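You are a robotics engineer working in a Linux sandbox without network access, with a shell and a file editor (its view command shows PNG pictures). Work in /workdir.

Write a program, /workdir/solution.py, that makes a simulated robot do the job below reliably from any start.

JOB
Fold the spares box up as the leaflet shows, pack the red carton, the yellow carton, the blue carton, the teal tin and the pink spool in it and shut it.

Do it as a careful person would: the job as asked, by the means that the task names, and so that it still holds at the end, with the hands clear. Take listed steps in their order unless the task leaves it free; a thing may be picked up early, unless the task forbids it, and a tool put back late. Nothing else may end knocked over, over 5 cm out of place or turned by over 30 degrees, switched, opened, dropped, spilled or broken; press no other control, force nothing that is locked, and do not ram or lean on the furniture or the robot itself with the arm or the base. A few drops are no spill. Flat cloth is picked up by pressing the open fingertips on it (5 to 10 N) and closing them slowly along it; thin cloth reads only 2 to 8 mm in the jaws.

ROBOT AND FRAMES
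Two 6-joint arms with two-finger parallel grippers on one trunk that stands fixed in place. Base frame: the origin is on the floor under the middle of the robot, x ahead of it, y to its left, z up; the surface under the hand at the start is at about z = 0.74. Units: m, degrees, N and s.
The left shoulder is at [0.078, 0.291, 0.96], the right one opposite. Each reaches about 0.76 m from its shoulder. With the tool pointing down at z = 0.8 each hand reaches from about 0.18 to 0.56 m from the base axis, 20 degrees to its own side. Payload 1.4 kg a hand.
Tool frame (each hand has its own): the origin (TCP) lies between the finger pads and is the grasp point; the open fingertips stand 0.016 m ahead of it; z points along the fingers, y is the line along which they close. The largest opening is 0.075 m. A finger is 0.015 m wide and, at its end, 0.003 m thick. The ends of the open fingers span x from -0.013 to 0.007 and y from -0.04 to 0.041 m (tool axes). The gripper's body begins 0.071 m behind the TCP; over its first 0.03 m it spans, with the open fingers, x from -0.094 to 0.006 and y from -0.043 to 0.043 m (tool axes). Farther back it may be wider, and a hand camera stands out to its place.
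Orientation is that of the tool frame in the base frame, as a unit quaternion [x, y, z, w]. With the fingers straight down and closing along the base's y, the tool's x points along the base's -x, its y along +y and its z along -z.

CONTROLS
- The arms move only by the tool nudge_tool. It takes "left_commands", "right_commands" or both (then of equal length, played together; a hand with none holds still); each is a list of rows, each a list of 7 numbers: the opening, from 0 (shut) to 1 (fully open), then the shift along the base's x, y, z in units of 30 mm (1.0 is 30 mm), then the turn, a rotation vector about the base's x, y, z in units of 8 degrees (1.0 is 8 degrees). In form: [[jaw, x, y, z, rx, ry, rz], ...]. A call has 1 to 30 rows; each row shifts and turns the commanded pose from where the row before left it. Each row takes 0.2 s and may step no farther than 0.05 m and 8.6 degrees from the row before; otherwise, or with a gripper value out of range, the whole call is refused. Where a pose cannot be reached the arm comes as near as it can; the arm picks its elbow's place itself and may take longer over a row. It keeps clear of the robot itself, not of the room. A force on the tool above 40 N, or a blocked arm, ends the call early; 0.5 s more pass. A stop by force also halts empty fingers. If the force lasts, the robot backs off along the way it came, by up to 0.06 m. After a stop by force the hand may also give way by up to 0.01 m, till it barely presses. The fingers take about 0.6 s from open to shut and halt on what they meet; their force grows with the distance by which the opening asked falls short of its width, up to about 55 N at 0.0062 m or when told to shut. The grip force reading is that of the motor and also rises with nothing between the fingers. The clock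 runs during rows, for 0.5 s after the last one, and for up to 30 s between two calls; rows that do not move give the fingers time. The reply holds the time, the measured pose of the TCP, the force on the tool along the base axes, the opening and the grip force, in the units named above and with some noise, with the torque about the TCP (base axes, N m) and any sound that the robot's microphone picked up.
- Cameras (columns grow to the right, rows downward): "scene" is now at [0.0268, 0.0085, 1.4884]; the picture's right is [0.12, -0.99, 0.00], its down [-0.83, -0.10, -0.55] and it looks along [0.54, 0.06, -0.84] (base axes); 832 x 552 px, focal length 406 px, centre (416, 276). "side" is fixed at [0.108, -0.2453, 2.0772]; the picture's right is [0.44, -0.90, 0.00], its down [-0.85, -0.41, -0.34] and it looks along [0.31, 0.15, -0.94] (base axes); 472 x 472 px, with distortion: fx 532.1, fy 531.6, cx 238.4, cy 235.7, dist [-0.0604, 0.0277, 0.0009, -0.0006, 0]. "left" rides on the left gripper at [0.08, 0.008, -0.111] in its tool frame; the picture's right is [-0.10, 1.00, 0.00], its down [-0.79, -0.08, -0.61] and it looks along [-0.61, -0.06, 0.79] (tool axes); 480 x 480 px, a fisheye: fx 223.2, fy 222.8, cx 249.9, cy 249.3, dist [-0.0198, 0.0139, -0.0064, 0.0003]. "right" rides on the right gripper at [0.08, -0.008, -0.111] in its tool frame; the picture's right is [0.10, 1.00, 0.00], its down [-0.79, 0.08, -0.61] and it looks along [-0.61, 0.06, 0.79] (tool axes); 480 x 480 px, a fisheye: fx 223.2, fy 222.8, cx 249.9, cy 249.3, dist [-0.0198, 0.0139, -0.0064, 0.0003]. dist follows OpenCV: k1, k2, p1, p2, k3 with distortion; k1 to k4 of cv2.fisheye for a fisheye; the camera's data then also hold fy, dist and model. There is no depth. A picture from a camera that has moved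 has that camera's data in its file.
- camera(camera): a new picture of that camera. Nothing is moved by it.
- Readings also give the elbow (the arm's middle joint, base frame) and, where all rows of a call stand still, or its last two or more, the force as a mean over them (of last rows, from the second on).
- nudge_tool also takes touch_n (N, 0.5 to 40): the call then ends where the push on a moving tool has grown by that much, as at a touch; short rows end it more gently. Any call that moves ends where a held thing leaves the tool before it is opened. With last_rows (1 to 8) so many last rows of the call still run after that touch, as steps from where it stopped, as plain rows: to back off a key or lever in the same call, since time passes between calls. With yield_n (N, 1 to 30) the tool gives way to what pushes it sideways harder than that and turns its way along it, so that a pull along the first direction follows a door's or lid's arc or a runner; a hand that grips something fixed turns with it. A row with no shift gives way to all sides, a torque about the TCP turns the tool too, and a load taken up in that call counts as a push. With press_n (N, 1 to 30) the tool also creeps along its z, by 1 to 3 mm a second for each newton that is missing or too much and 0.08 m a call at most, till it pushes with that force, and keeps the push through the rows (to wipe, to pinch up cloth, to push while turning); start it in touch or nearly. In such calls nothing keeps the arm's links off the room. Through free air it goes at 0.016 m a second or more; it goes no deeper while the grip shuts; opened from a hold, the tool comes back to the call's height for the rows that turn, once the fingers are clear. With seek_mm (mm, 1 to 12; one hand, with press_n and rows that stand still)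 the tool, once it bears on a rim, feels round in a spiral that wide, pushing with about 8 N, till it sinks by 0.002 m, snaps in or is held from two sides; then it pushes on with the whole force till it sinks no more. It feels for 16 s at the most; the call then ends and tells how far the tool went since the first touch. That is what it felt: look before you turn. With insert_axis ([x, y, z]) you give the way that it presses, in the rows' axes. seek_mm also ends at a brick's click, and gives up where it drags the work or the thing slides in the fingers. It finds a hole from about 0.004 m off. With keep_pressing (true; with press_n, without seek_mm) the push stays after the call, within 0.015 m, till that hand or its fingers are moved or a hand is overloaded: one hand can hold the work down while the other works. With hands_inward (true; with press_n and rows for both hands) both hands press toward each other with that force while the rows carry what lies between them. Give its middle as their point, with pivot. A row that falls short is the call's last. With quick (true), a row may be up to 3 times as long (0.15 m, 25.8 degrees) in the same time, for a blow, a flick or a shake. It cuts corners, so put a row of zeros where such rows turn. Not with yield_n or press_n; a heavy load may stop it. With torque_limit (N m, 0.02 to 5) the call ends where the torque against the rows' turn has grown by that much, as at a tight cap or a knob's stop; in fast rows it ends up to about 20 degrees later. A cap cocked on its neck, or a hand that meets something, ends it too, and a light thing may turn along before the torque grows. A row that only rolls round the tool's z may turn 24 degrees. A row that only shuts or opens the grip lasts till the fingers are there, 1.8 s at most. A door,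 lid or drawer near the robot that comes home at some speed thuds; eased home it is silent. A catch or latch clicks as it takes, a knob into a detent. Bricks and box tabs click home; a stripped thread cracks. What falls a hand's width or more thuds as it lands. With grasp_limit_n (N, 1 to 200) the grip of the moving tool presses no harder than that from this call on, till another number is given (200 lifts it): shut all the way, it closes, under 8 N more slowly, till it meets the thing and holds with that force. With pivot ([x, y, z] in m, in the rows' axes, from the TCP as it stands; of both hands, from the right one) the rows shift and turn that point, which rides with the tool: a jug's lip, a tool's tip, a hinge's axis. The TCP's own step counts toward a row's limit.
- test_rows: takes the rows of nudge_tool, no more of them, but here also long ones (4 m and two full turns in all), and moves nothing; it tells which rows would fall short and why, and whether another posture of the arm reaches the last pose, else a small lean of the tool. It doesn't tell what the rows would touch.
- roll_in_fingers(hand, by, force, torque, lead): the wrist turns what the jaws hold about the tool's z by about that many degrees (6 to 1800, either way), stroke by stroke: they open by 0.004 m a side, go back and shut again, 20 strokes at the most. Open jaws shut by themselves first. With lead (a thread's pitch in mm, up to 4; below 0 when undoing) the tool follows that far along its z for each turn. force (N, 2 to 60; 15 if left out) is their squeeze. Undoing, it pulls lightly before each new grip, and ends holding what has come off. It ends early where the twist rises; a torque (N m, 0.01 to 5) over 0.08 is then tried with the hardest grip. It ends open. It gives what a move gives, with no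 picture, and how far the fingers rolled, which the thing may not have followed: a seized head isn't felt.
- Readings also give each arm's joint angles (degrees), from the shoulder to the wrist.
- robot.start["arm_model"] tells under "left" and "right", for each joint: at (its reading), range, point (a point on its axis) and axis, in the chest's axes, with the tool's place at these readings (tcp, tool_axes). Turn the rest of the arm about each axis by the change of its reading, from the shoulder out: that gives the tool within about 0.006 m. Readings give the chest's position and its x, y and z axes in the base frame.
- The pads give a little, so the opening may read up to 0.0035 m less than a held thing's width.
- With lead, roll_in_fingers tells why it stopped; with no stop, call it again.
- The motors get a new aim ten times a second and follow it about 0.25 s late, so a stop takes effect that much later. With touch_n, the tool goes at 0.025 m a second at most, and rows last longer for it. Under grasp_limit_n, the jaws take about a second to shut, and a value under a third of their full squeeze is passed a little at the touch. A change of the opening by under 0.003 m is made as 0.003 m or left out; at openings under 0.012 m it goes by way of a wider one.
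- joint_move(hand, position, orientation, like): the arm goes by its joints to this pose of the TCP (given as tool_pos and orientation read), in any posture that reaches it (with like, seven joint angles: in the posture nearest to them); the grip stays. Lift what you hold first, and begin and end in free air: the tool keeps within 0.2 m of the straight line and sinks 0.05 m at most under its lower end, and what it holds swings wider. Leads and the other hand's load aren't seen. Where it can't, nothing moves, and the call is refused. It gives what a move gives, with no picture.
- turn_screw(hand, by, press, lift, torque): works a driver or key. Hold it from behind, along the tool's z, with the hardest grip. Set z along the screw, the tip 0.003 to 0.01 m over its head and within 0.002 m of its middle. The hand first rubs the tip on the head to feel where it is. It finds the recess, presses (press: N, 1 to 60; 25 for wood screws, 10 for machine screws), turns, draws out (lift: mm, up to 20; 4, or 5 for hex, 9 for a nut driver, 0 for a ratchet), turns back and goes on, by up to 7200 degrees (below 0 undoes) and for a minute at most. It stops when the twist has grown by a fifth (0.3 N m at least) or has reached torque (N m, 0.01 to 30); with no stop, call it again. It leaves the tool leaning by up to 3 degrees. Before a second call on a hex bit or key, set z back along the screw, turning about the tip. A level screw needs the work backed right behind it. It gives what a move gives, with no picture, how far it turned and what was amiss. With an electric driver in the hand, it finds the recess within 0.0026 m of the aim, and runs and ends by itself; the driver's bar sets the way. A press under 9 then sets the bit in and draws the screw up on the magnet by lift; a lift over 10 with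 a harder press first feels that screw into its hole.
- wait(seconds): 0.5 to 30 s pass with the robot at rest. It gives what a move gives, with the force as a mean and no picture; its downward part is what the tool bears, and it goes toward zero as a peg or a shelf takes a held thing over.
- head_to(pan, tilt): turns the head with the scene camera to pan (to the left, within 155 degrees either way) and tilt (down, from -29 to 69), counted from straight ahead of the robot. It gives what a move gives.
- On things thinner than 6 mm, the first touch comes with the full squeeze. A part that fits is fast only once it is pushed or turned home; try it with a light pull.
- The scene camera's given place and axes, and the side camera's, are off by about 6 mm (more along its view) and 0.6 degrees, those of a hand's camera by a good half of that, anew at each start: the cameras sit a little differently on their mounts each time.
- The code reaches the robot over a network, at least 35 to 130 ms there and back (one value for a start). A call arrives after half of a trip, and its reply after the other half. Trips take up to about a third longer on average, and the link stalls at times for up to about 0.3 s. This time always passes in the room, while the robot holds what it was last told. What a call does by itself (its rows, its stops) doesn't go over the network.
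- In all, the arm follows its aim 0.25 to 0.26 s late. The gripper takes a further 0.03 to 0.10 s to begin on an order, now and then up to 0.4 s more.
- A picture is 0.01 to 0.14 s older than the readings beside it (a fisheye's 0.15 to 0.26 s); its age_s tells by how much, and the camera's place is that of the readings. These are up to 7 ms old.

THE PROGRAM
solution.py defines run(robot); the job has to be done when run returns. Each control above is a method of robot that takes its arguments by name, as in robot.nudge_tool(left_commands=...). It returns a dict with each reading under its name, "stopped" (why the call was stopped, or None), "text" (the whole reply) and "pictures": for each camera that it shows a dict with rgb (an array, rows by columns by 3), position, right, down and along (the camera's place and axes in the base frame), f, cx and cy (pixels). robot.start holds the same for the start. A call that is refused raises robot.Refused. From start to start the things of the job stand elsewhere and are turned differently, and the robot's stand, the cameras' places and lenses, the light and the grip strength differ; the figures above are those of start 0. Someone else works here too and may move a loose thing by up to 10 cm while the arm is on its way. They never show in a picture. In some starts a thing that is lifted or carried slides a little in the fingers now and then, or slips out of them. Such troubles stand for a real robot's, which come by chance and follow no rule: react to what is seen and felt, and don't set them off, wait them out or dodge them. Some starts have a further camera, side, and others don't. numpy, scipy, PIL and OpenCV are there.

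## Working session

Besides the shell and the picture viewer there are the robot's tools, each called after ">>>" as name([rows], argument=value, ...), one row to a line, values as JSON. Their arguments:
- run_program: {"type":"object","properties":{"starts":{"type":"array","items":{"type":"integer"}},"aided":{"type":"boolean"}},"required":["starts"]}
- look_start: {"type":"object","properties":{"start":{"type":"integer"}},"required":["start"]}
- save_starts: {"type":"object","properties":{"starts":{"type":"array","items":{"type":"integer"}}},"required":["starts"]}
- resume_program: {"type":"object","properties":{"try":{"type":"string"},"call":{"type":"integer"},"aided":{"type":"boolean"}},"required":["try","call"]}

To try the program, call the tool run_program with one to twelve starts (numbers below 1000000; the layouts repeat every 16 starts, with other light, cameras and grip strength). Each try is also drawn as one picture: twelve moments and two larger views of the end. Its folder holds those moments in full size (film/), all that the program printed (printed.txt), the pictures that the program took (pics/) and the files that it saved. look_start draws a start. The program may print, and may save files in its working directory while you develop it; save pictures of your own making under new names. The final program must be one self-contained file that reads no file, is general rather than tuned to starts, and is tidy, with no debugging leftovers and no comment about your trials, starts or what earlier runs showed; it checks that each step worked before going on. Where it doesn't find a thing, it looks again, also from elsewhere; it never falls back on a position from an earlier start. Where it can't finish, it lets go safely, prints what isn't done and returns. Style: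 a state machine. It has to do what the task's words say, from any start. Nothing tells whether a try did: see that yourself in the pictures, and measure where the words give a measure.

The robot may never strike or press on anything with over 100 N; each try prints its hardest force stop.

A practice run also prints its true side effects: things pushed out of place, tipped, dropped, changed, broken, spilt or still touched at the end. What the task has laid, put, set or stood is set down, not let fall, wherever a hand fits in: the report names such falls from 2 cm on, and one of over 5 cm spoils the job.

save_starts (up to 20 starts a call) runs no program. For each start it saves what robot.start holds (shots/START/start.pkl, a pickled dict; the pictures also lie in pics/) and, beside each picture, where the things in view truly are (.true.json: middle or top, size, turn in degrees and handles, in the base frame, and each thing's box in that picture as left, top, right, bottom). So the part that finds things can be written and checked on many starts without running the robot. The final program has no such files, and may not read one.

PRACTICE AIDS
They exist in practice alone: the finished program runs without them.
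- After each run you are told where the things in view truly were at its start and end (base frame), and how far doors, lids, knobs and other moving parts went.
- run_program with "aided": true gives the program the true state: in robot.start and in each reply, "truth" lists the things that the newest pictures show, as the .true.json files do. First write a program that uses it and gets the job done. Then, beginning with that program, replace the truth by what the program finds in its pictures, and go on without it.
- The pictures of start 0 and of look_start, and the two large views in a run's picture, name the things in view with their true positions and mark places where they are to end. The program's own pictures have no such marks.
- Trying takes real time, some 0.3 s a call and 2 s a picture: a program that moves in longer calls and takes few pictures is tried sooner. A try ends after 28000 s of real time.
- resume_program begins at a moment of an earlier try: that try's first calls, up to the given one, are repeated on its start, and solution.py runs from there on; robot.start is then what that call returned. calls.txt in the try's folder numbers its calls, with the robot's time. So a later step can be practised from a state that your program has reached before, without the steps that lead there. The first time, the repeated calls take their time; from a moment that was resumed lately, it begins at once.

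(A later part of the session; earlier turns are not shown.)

View /tmp/a.png

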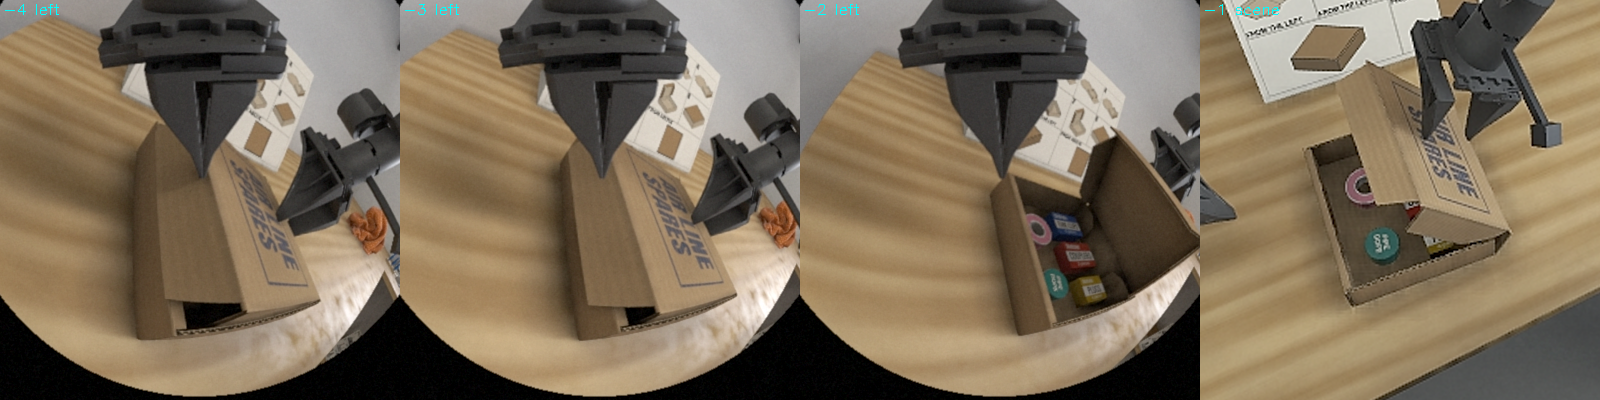

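```bash
cd /workdir && wc -l src/*.py exp/lib.py exp/lib2.py exp/e10.py exp/e12.py dev/harness.py
```

```text
   98 src/a_geometry.py
   77 src/b_model.py
   45 src/c_picture.py
  215 src/d_fit.py
  183 src/e_arm.py
  114 src/f_rig.py
   57 src/g_job.py
   59 exp/lib.py
  254 exp/lib2.py
   75 exp/e10.py
  108 exp/e12.py
   68 dev/harness.py
 1353 total
```

```bash
cd /workdir && cat exp/e12.py
```

```text
def f3(j): pass
def spot(x,y,yaw): return pose(turn(Z*yaw),(x,y,TABLE_Z))
def carry(h,new):
    j=DEV.job; g=here(h); j.box=new; go('carry',h,g,60,rest=1)
def m1(j):
    h='right'; g=Goal((0,88,22),upright(0,-8*X),40); travel(h,g); look2(h,{},8); go('',h,[hover(g),g],60); go('grip',h,g.but(opening=0),rest=4,grasp_limit_n=30)
    carry(h,spot(400,-110,-10)); go('',h,g,rest=2,grasp_limit_n=200); rise(h,90); look2(h,{},8); park(h)
    h='left'
    def gripping(v,l): return {h:[Goal((-102,v,20),upright(-90,l*Y),36)]}
    g=choose(gripping,(60,30),(5,8),moving=['near side','front'])[h][0]; travel(h,g); look2(h,{},8); go('',h,[hover(g),g],60); go('grip',h,g.but(opening=0),rest=4,grasp_limit_n=40)
def pusher(R,lam,E,L=211.5,s=25,f=1):
    F=panel_frames({'back':min(E,90),'lid':max(E-90,0)})['lid']; edge=apply(F,(0,-141-L,0)); d=-F[:3,1]; t=vec(0,-sin(lam),cos(lam))
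    if E<90-lam: return Goal(edge-s*t,R,40,(5.5,0,15.5),f*1.1/cos(90-E-lam)*vec(0,cos(lam),sin(lam)))
    return Goal(edge-s*d,R,40,(5.5,0,15.5),f*260/(L-s)*F[:3,2])
def l1(j):
    h='right'; got=[]
    def raising(lam,p):
        got[:]=upright(-90,(-p,-lam)),lam; return {h:[pusher(*got,E) for E in (12,40,70,90,112)],'left':[here('left')]}
    choose(raising,(35,0),(6,10),moving=['back'])
    H=here('left'); go('tip','left',H.moved(about((0,93,0),-X*10)),rest=2)
    S=pusher(*got,16,f=0); travel(h,S.but(-Y*30),top=100); j.rig.picture('scene'); go('',h,[S.but(-Y*30),S],60)
    j.rig.move({'left':H.but(force=-5*Z).moved(j.box),h:pusher(*got,24).moved(j.box)},60)
    go('50',h,[pusher(*got,E) for E in (32,40,50)],100); go('90',h,[pusher(*got,E) for E in (60,70,80,90)],100); go('135',h,[pusher(*got,E) for E in (100,112)],100,rest=2)
    j.rig.picture('scene'); log(truth())
    go('',h,[pusher(*got,E,f=0) for E in (105,90,75,60,45,35)],120); look2(h,{'back':8,'lid':8},5)

def bend(name,point,direction,configs,release,gam0=(25,8),yaw0=-30,flips=((1,),(-1,))):
    j=DEV.job; h='right'; got=[]; H=here('left')
    def G(flip,gam,up,c,w=0):
        c={**j.angles,**c}; c['back']+=up*np.interp(c[name],(100,150),(0,1))
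        t=direction(gam); R=np.array([np.cross(flip*Z,t),flip*Z,t]).T
        return Goal(vec(*point(R),1.5),R,w).moved(panel_frames({**j.angles,**c})[name])
    def between(a,b,step=14):
        a={**j.angles,**a}; b={**j.angles,**b}; n=int(max(abs(a[k]-b[k]) for k in a)/step)+1
        return [{k:a[k]+(b[k]-a[k])*(i+1)/n for k in a} for i in range(n)]
    def way(cs,step=14): return [c for a,b in zip(cs,cs[1:]) for c in between(a,b,step)]
    coarse=[{}]+way([{},*configs,release],40)
    def bending(flip,gam,up,x,y,yaw):
        got[:]=flip,gam,up; gs=[G(*got,c,20) for c in coarse]
        return {h:gs+[g.but(-g.axes[:,2]*30) for g in (gs[0],gs[-1])],'left':[H],'box':spot(x,y,yaw)}
    P=choose(bending,(gam0[0],10,*j.box[:2,3],yaw0),(gam0[1],20,40,40,20),flips,['back','near side','front'],most=40)
    carry('left',P['box'])
    S=G(*got,{},44); U=S.but(-S.axes[:,2]*38); fly(h,U); go('',h,U,rest=1); look2(h,{'back':5,'lid':5,name:4},5)
    S=G(*got,{},44); go('',h,[S.but(-S.axes[:,2]*38),S],70)
    go('grip',h,G(*got,{}),rest=4,grasp_limit_n=40)
    for a,b in zip([{},*configs],configs): go('at',h,[G(*got,c) for c in way([a,b])],90,rest=1)
    j.rig.picture(h); j.rig.picture('scene'); log(truth())
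    go('',h,[G(*got,c) for c in way([configs[-1],release])]+[G(*got,release,24)],90,rest=2,grasp_limit_n=200)
    S=G(*got,release,24); go('',h,S.but(-S.axes[:,2]*34),rest=1); look2(h,{'back':5,'lid':5,name:8}); away()
def away(): fly('right',PARKED['right'].moved(inverse(DEV.job.box)))
def flapgrip(configs,release): bend('flap',lambda R:(0,-334),lambda g:Y*cos(g)+X*sin(g),configs,release,(15,25),-15)
def wingstroke(name,target):
    su=np.sign(PANELS[name].corners[0,0])
    bend(name,lambda R:(su*(126 if R[0,0]*su<0 else 132),-270),lambda g:Y*cos(g)-su*X*sin(g),[{name:120},{name:target}],{name:98},flips=((su,),))
def l2(j): away(); flapgrip([dict(back=48,lid=25),dict(back=38,lid=72)],dict(back=37,lid=35))
def w1(j): wingstroke('near wing',158)
def w2(j): wingstroke('far wing',158)

def fl(j): flapgrip([dict(back=25,lid=15,flap=40),dict(back=16,lid=15,flap=100),dict(back=10,lid=12,flap=141)],dict(back=20,lid=15,flap=86))
def letgo(j):
    carry('left',spot(405,-100,-5)); go('','left',here('left').but(opening=30,force=(0,0,0)),rest=2,grasp_limit_n=200); rise('left',80); look2('left',{'back':5,'lid':5,'flap':5},10)
def shutter(E,r,f=1,lam=35):
    R=upright(-90,(0,-lam))
    if E<=55: return pusher(R,lam,E,172,22,f)
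    F=panel_frames({'back':min(E-15,90),'lid':max(E-90,15)})['lid']
    return Goal(apply(F,(0,-141-r,0)),R,40,(5.5,0,15.5),f*260/r*(F[:3,2]+.3*F[:3,1]))

def w3(j): wingstroke('far wing',168); wingstroke('near wing',168)
SLOT={'red carton':(0,-38,44,22),'blue carton':(62,-38,42,22),'yellow carton':(-62,-38,40,22),'pink spool':(42,38,54,16),'teal tin':(-45,38,42,22)}
def pk(j):
    h='left'
    for name,(u,v,w,H) in 2*list(SLOT.items()):
        j.rig.picture('scene'); t=DEV.T[name]; c=apply(inverse(j.box),1000*np.array(t['centre'])); c[2]=4; yaw=wrap(t['yaw']-bearing(j.box[:3,0])+90,180)-90; rnd='carton' not in name
        if c[1]<90: continue
        def packing(flip,lean,a,b):
            A=Goal(c,stance((-60+a if rnd else yaw+flip),lean),w+20); B=Goal((u,v,7),stance(-90+b*rnd,lean),w+8)
            return {h:[A,B,A.but(Z*65),B.but(Z*65)]}
        A,B=choose(packing,(15,0,0),(12,40,20),((0,),(180,)),['floor'])[h][:2]
        travel(h,A); go('',h,A.but(Z*30),rest=1); go('',h,A,60); go('pick',h,A.but(opening=0),rest=4,grasp_limit_n=10)
        go('',h,[A.but(Z*65,opening=0),B.but(Z*65,opening=0)],100); go('put',h,B.but(opening=0),60,rest=1); go('',h,B,rest=2); rise(h,80)
    look2(h,{},5); j.rig.picture('scene'); log([I(apply(inverse(j.box),1000*np.array(DEV.T[n]['centre']))) for n in SLOT])

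def cup(E,r,w=0,f=1,lam=32):
    R=upright(0,(-5,-lam)); a=jaw(1,w+5.4*(E<140))
    if E<=55: return pusher(R,lam-9,E,172,22,f).but(anchor=a,opening=w)
    F=panel_frames({'back':min(E-15,90),'lid':max(E-90,15)})['lid']
    return Goal(apply(F,(0,-141-r,0)),R,w,a,f*200/r*(F[:3,2]+.2*F[:3,1]))
def c1(j):
    g=Goal((0,90,30),upright(0,-20*X),50); travel('left',g); look2('left',{},6); go('','left',g,60); go('grip','left',g.but(opening=0),rest=4,grasp_limit_n=30)
    h='right'; S=cup(j.angles['back']+j.angles['lid']-4,150,f=0); fly(h,S.but(-Y*40)); go('',h,S)
    go('90',h,[cup(E,150) for E in (45,55,65,78,90)],90); go('105',h,cup(105,125),60,rest=1)
    go('','left',g,rest=2); go('off','left',[g.but(Z*35),Goal((0,150,100),upright(0,(-15,35)),0)],80)
    for E,r,w in ((120,105,40),(130,85,70),(142,65,75),(157,52,75)): go(str(E),h,cup(E,r,w),60,rest=1)
    j.rig.picture('left'); j.rig.picture('right'); j.rig.picture('scene'); log(truth())
def c2(j):
    R=upright(0,(-15,35)); A=j.arms['right']
    def T(L,th,r=24,f=1):
        F=panel_frames(dict(back=90,lid=L,flap=th)); return Goal(apply(F['flap'],(0,-313-r,0)),R,0,jaw(-1,5.4),F['lid'][:3,1]*f*(th-75)/62*200/r)
    def both(tag,l,r): j.rig.move({'left':l.moved(j.box),'right':r.moved(j.box)},30,1); state(tag,'left','right')
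    def S(L,f=0): return cup(90+L,48/sin(L),56).but(force=(0,1.5+f,-3.5))
    go('cup','right',S(67),rest=1); d=here('right').place-S(67).place
    go('','left',T(67,75).but((0,14,8)),80,rest=1); go('t','left',T(67,80),30)
    both('fold',T(67,106),S(67,2).but(d))
    both('75',T(74,106),S(74,2).but(d)); both('82',T(79,98),S(85,2).but(d)); j.rig.picture('left')
    both('off',T(81,90,f=0).but((0,25,35)),S(81).but(d)); j.rig.picture('left')
    go('90','right',S(91).but(d,force=(0,1.5,-7)),20,rest=2);
    go('','left',here('left').but((0,70,40))); rise('right',150); state(''); j.rig.call('wait',seconds=10); j.rig.picture('left'); j.rig.picture('scene'); log(truth())
def main(j): stages(f3,m1,l1,l2,w1,w2,w3,fl,letgo,pk,c1,c2)
```

```bash
cd /workdir && cat src/a_geometry.py src/b_model.py src/c_picture.py src/e_arm.py
```

```text
"""Folds the spares box, packs the five spares in it and shuts it.

Lengths are in millimetres and angles in degrees, except where the robot is addressed.
Box frame: origin on the table under the middle of the box's floor, u (x) toward the far side,
v (y) toward the front wall, z up.
"""
import re

import cv2
import numpy as np
from scipy import ndimage
from scipy.optimize import least_squares
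from scipy.spatial.transform import Rotation

X, Y, Z = np.eye(3)
TABLE_Z = 740.0


# ---------------------------------------------------------------- geometry

def vec(*values):
    return np.array(values, float)


def unit(v):
    v = np.asarray(v, float)
    return v / (np.linalg.norm(v, axis=-1, keepdims=True) + 1e-12)


def sin(degrees):
    return np.sin(np.radians(degrees))


def cos(degrees):
    return np.cos(np.radians(degrees))


def wrap(degrees, period=360.0):
    return (degrees + period / 2) % period - period / 2


def acos(value):
    return np.degrees(np.arccos(np.clip(value, -1, 1)))


def atan(rise, run):
    return np.degrees(np.arctan2(rise, run))


def bearing(v):
    return atan(v[..., 1], v[..., 0])


def turn(rotvec):
    """Rotation matrix of a rotation vector in degrees."""
    return cv2.Rodrigues(np.radians(np.asarray(rotvec, float)))[0]


def rotvec(matrix):
    return Rotation.from_matrix(matrix[:3, :3]).as_rotvec(degrees=True)


def spin(axis, degrees):
    """Rotation matrices about one axis, for any number of angles."""
    cross, degrees = np.cross(np.eye(3), axis), np.asarray(degrees, float)[..., None, None]
    return np.eye(3) + sin(degrees) * cross + (1 - cos(degrees)) * (cross @ cross)


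def pose(rotation=np.eye(3), position=(0, 0, 0)):
    result = np.zeros(np.broadcast_shapes(np.shape(rotation)[:-2], np.shape(position)[:-1]) + (4, 4))
    result[..., :3, :3], result[..., :3, 3], result[..., 3, 3] = rotation, position, 1
    return result


def inverse(frame):
    return pose(frame[:3, :3].T, -frame[:3, :3].T @ frame[:3, 3])


def apply(frame, points):
    """Moves points by a frame, or a list of points by each of many frames."""
    shift = frame[:3, 3] if frame.ndim == 2 else frame[..., None, :3, 3]
    return np.asarray(points, float) @ np.swapaxes(frame[..., :3, :3], -1, -2) + shift


def about(point, rotation, shift=(0, 0, 0)):
    """The motion that turns about a point by a rotation vector and then shifts."""
    matrix = turn(rotation)
    return pose(matrix, np.asarray(point) - matrix @ point + shift)


def within(polygon, points, margin=0.0):
    """Which plane points lie in a convex polygon, or less than margin outside it."""
    sides = np.roll(polygon, -1, axis=0) - polygon
    normals = unit(sides[:, ::-1] * [1, -1])
    normals *= np.sign(((polygon - polygon.mean(0)) * normals).sum(1))[:, None]
    return (points @ normals.T - (polygon * normals).sum(1)).max(-1) < margin


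# ---------------------------------------------------------------- the blank

CARD = 3.0


class Panel:
    """A rigid piece of the blank, given as it lies flat; it reaches out from its crease."""

    def __init__(self, parent, hinge, outward, corners, kinds):
        self.parent = parent
        self.hinge = vec(*hinge, CARD / 2)
        self.outward = vec(*outward, 0)
        self.axis = np.cross(self.outward, Z)
        self.corners = np.array(corners, float)
        self.kinds = kinds  # a letter for each side: c crease, e cut edge, s slit while flat, - none


def strip(parent, v0, v1, half0, half1, kinds):
    corners = [(-half0, v0), (half0, v0), (half1, v1), (-half1, v1)]
    return Panel(parent, (0, v0), (0, np.sign(v1 - v0)), corners, kinds)


def cut_blank():
    panels = {
        "floor": strip(None, -91.5, 91.5, 101.5, 101.5, "----"),
        "front": strip("floor", 91.5, 140.5, 103, 103, "cs-s"),
        "top": strip("front", 140.5, 147.5, 99, 99, "c---"),
        "inner": strip("top", 147.5, 194, 98, 98, "ceee"),
        "back": strip("floor", -91.5, -141, 103, 103, "cs-s"),
        "lid": strip("back", -141, -313, 97, 97, "c---"),
        "flap": strip("lid", -313, -352.5, 93, 82, "ceee"),
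    }
    for name, s in (("near", -1), ("far", 1)):
        def mirrored(*corners):
            return [(s * u, v) for u, v in corners]
        panels[name + " side"] = Panel(
            "floor", (s * 101.5, 0), (s, 0), mirrored((101.5, -88.5), (101.5, 88.5), (151, 88.5), (151, -88.5)), "c-e-")
        panels[name + " front ear"] = Panel(
            name + " side", (0, 88.5), (0, 1),
            mirrored((104.5, 88.5), (149.5, 88.5), (149.5, 128), (140, 148), (104.5, 148)), "ceees")
        panels[name + " back ear"] = Panel(
            name + " side", (0, -88.5), (0, -1),
            mirrored((104.5, -88.5), (149.5, -88.5), (149.5, -125), (140, -143), (104.5, -143)), "ceees")
        panels[name + " wing"] = Panel(
            "lid", (s * 97, 0), (s, 0), mirrored((97, -303), (97, -146), (122, -161), (139, -190), (139, -288)), "c-eee")
    return panels


PANELS = cut_blank()
NAMES = list(PANELS)


def panel_frames(angles):
    """For each panel the motion from where it lies flat to where the crease angles put it."""
    frames = {}
    for name, panel in PANELS.items():
        if panel.parent is None:
            frames[name] = np.eye(4)
        elif angles.get(name, 0):
            frames[name] = frames[panel.parent] @ about(panel.hinge, panel.axis * angles[name])
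        else:
            frames[name] = frames[panel.parent]
    return frames


def hidden(frames, eye, points):
    """Which points some panel hides from the eye."""
    result = np.zeros(len(points), bool)
    for name, panel in PANELS.items():
        back = inverse(frames[name])
        start, ends = apply(back, eye) - Z * CARD / 2, apply(back, points) - Z * CARD / 2
        beyond = ends[:, 2] * np.sign(start[2]) < -CARD
        share = start[2] / np.where(beyond, start[2] - ends[:, 2], 1)
        result |= beyond & within(panel.corners, (start + share[:, None] * (ends - start))[:, :2], 2.0)
    return result


# ---------------------------------------------------------------- pictures

class Picture:
    """A camera's picture with its lens and its pose as the robot reads it."""

    def __init__(self, data):
        self.rgb = np.ascontiguousarray(data["rgb"])
        axes = np.array([data["right"], data["down"], data["along"]], float).T
        self.pose = pose(Rotation.from_matrix(axes).as_matrix(), 1000 * np.asarray(data["position"], float))
        self.focal = vec(data["f"], data.get("fy", data["f"]))
        self.centre = vec(data["cx"], data["cy"]) - 0.5
        self.fisheye = data.get("model") == "fisheye"
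        self.dist = np.asarray(data.get("dist", np.zeros(5)), float)
        red, green, blue = np.moveaxis(np.log(self.rgb.astype(np.float32) + 4), 2, 0)
        # brightness, yellowness and redness; light and shade add to the first alone
        self.tones = np.dstack([(red + green + blue) / 3, (red + green) / 2 - blue, red - green])

    def pixels(self, points):
        """Where points given in the camera's own frame show."""
        x, y, z = np.moveaxis(points, -1, 0)
        k = self.dist
        if self.fisheye:
            radius = np.hypot(x, y) + 1e-9
            angle = np.arctan2(radius, z)
            gain = angle * np.polyval([k[3], k[2], k[1], k[0], 1], np.minimum(angle, 1.5) ** 2) / radius
            u, v = x * gain, y * gain
        else:
            a, b = x / np.maximum(z, 1), y / np.maximum(z, 1)
            r2 = a * a + b * b
            gain = np.polyval([k[4], k[1], k[0], 1], r2)
            u = a * gain + 2 * k[2] * a * b + k[3] * (r2 + 2 * a * a)
            v = b * gain + 2 * k[3] * a * b + k[2] * (r2 + 2 * b * b)
        return np.stack([u, v], -1) * self.focal + self.centre

    def shows(self, pixels):
        height, width = self.rgb.shape[:2]
        inside = ((pixels > 3) & (pixels < [width - 4, height - 4])).all(-1)
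        return inside & (np.linalg.norm(pixels - self.centre, axis=-1) < 236) if self.fisheye else inside

    def sample(self, pixels, image=None):
        grid = pixels.astype(np.float32).reshape(pixels.shape[0], -1, 2)
        values = cv2.remap(self.tones if image is None else image, grid, None, cv2.INTER_LINEAR)
        return values.reshape(pixels.shape[:-1] + values.shape[2:])


# ---------------------------------------------------------------- an arm

OPEN = 75.0
TIP = vec(0, 0, 15.5)
STIFFNESS = vec(80, 80, 80, 10, 10, 10) * 1000 * np.pi / 180  # N mm per degree
WRIST, CUFF, FOREARM_KINK = vec(-44.4, 0, -166.3), 74.0, 13.77
LIMITS = np.array([(-148, -88, 24, -88, -88, -118), (148, 118, 175, 88, 88, 118)], float)
NOD_STOP = 84.0
# balls that fill the hand, the fingers' ends last: centre in the tool frame, radius, and the jaw they ride on
HAND_BALLS = np.array(
    [(-40, 0, -168, 37, 0), (-44, 0, -133, 33, 0), (-65, 0, -92, 28, 0), (-20, 0, -92, 28, 0), (35, 0, -111, 12, 0), (84, 0, -115, 21, 0)]
    + [(x, s * y, z, radius, s * rides) for x, y, z, radius, rides in (
        (-6, 38, -64, 14, 0), (-44, 38, -64, 14, 0), (-82, 38, -64, 14, 0), (-8, 13, -56, 15, 1), (-45, 13, -54, 15, 1),
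        (-80, 6, -56, 12, 1), (-4, 8, -33, 10, 1), (-38, 7, -33, 10, 1), (-1, 3, -11, 6, 1), (-22, 3, -11, 6, 1), (-1, 1, 10, 4, 1))
       for s in (-1, 1)], float)
RADII = np.r_[50, 32, 32, 34, 52, 40, HAND_BALLS[:, 3]]


def room(joints):
    """By how many degrees postures stay clear of the joints' limits."""
    return np.minimum(joints - LIMITS[0], LIMITS[1] - joints).min(-1)


class Goal:
    """Puts a point of the tool (anchor) at a place, with the tool's axes, its opening and the force it exerts."""

    def __init__(self, place, axes, opening=0.0, anchor=TIP, force=(0, 0, 0)):
        self.place, self.axes, self.opening = np.array(place, float), axes, float(opening)
        self.anchor, self.force = np.array(anchor, float), np.array(force, float)

    @property
    def tool(self):
        return pose(self.axes, self.place - self.axes @ self.anchor)

    def but(self, shift=(0, 0, 0), **changes):
        return Goal(**{**vars(self), "place": self.place + shift, **changes})

    def moved(self, frame):
        rotation = frame[:3, :3]
        return self.but(place=apply(frame, self.place), axes=rotation @ self.axes, force=rotation @ self.force)

    def toward(self, other, share):
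        def mix(a, b):
            return a + (b - a) * share
        axes = turn(rotvec(other.axes @ self.axes.T) * share) @ self.axes
        return Goal(mix(self.place, other.place), axes, mix(self.opening, other.opening),
                    mix(self.anchor, other.anchor), mix(self.force, other.force))


class Arm:
    """One arm's kinematics, and the errors that lie between its readings and its true pose."""
    # joint offsets, turn and shift of the camera on its mount, turn and shift of the whole arm
    ERROR_SPREAD = vec(2, 2, 2, 3, 3, 3, 0.4, 0.4, 0.4, 3, 3, 4, 1, 1, 1, 15, 15, 12)
    WORK_CENTRE = vec(420, -100, TABLE_Z)

    def __init__(self, name, start):
        model = start["arm_model"][name]
        foot, shoulder, _, elbow, cuff, _, _ = 1000 * (np.array(model["point"]) + start["chest position"])
        self.name = name
        self.base = vec(*foot[:2], shoulder[2])
        self.offset, self.upper, self.fore = np.linalg.norm(np.diff([self.base, shoulder, elbow, cuff], axis=0), axis=1)
        self.errors = np.zeros(18)
        self.read(start)
        self.nominal_mount = inverse(self.chain(self.joints)[0]) @ Picture(start["pictures"][name]).pose
        self.aim_here(self.width)

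    def chain(self, joints):
        """The tool's pose and each joint's point and axis, for any number of postures."""
        swing, lift, bend, nod, tilt, roll = np.moveaxis(joints, -1, 0)
        plane = spin(Z, swing)
        upper, fore, cuff = (plane @ spin(Y, angle) for angle in (lift, lift + bend - FOREARM_KINK, lift + bend + nod))
        axes = cuff @ spin(X, tilt) @ spin(Z, roll)
        links = [0 * plane[..., 0], self.offset * plane[..., 0], self.upper * upper[..., 2], self.fore * fore[..., 2],
                 CUFF * cuff[..., 2], -WRIST[2] * axes[..., 2]]
        points = self.base + np.cumsum(np.stack(links, -2), -2)
        hinges = np.stack([plane[..., 2], plane[..., 1], plane[..., 1], plane[..., 1], cuff[..., 0], axes[..., 2]], -2)
        return pose(axes, points[..., 4, :] - axes @ WRIST), points, hinges

    def solve(self, tool):
        """Joint angles for any number of tool poses; out of reach, the elbow passes its limit."""
        axes = tool[..., :3, :3]
        wrist = tool[..., :3, 3] + axes @ WRIST - self.base
        swing = bearing(wrist)
        m = spin(Z, -swing) @ axes
        slope = atan(m[..., 0, 2], m[..., 2, 2]) % 360
        out, up = np.hypot(wrist[..., 0], wrist[..., 1]) - self.offset - CUFF * sin(slope), wrist[..., 2] - CUFF * cos(slope)
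        span = np.hypot(out, up)
        lift = atan(out, up) - acos((self.upper ** 2 + span ** 2 - self.fore ** 2) / (2 * self.upper * span))
        bend = acos((span ** 2 - self.upper ** 2 - self.fore ** 2) / (2 * self.upper * self.fore)) + FOREARM_KINK
        bend = bend - np.maximum(span - self.upper - self.fore, 0)
        return np.stack([swing, lift, bend, slope - lift - bend, acos(m[..., 1, 2]) - 90, atan(m[..., 1, 0], m[..., 1, 1])], -1)

    def read(self, reply):
        def value(key):
            return np.array(reply[f"{self.name}_{key}"], float)
        self.joints = self.solve(pose(Rotation.from_quat(value("orientation")).as_matrix(), 1000 * value("tool_pos")))
        self.width, self.grip, self.force = 1000 * float(value("grip_width")), float(value("grip_force")), value("ft_force")

    def aim_here(self, opening):
        """Takes the measured pose as the commanded one."""
        self.aim = self.joints.copy()
        self.goal = Goal(self.at(), self.tool[:3, :3], min(opening, OPEN))

    def skew(self, errors):
        return about(self.WORK_CENTRE, errors[12:15], errors[15:])

    def true_tool(self, joints, errors):
        return self.skew(errors) @ self.chain(joints + errors[:6])[0]

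    def mount(self, errors):
        return self.nominal_mount @ pose(turn(errors[6:9]), errors[9:12])

    @property
    def tool(self):
        return self.true_tool(self.joints, self.errors)

    @property
    def camera(self):
        return self.tool @ self.mount(self.errors)

    def at(self, anchor=TIP):
        return apply(self.tool, anchor)

    def joints_for(self, tool):
        return self.solve(inverse(self.skew(self.errors)) @ tool) - self.errors[:6]

    def postures(self, goals):
        """The joints at some goals, and their aims: beyond by as much as the goals' forces make them give."""
        joints = self.joints_for(np.array([goal.tool for goal in goals]))
        tools, points, hinges = self.chain(joints)
        levers = apply(tools, [[goal.anchor] for goal in goals]) - points
        return joints, joints + (np.cross(hinges, levers) * [[goal.force] for goal in goals]).sum(-1) / STIFFNESS

    def posture(self, goal):
        return self.postures([goal])[1][0]

    def balls(self, joints, openings, errors):
        """Centres of the balls that stand for the arm's bulk, for a list of postures."""
        tools, points, hinges = self.chain(joints + errors[:6])
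        elbow, cuff, wrist = points[:, 2], points[:, 3], points[:, 4]
        limb = [cuff + (elbow - cuff) * share for share in (1, 0.7, 0.45, 0.22, 0)] + [wrist - 65 * hinges[:, 4]]
        hand = HAND_BALLS[:, :3] + np.reshape(openings, (-1, 1, 1)) / 2 * HAND_BALLS[:, 4:] * Y
        return apply(self.skew(errors), np.concatenate([np.stack(limb, 1), apply(tools, hand)], 1))

    def calibrate(self, views, finger_marks):
        """Fits the errors to camera poses seen at some postures and to where the own fingers show."""
        picture, points, pixels, across = finger_marks

        def misfit(errors):
            mount = self.mount(errors)
            parts = [errors / self.ERROR_SPREAD,
                     ((picture.pixels(apply(inverse(mount), points)) - pixels) * across).sum(1) / 0.6]
            for joints, camera in views:
                told, seen = self.true_tool(joints, errors), camera @ inverse(mount)
                below = vec(*seen[:2, 3], TABLE_Z)
                motion = told @ inverse(seen)
                parts += [(apply(motion, below) - below) / 0.7, rotvec(motion) / 0.3]
            return np.concatenate(parts)
        result = least_squares(misfit, self.errors, loss="soft_l1", f_scale=2.0, x_scale=self.ERROR_SPREAD)
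        self.errors = result.x
        return np.sqrt(np.mean(result.fun[18:] ** 2))


def find_fingers(pictures, mount):
    """Points on the open fingers' outline, where a hand's pictures show them, and the outline's normals there."""
    picture = pictures[0]
    red = cv2.GaussianBlur(np.median([p.rgb[..., 0] for p in pictures], axis=0).astype(np.float32), (0, 0), 0.7)
    outline = [(5.7, np.interp(z, (-42.5, -12.6, 13.5), (57.5, 44.3, 40.2)), z) for z in (-36, -28, -20, -6, 0, 5, 10)]
    points = np.array([vec(x, s * y, z) for s in (-1, 1) for x, y, z in outline + [(5.2, 39, 15.5)] * 4])
    outward = np.array([n for s in (-1, 1) for n in [s * Y] * len(outline) + [Z] * 4])

    def show(places):
        return picture.pixels(apply(inverse(mount), places))
    across = unit(show(points + outward) - show(points))
    shifts = np.mgrid[-9:9.1:0.75, -8:8.1:0.5, -9:9.1:0.75].reshape(3, -1).T
    shown = show(points + shifts[:, None])
    contrast = picture.sample(shown + 1.5 * across, red) - picture.sample(shown - 1.5 * across, red)
    pixels = shown[contrast.sum(1).argmax()]
    offsets = np.arange(-3, 3.1, 0.25)
    rise = np.maximum(np.gradient(picture.sample(pixels[:, None] + across[:, None] * offsets[:, None], red), axis=1), 1e-3) ** 3
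    return picture, points, pixels + across * (rise @ offsets / rise.sum(1))[:, None], across
```

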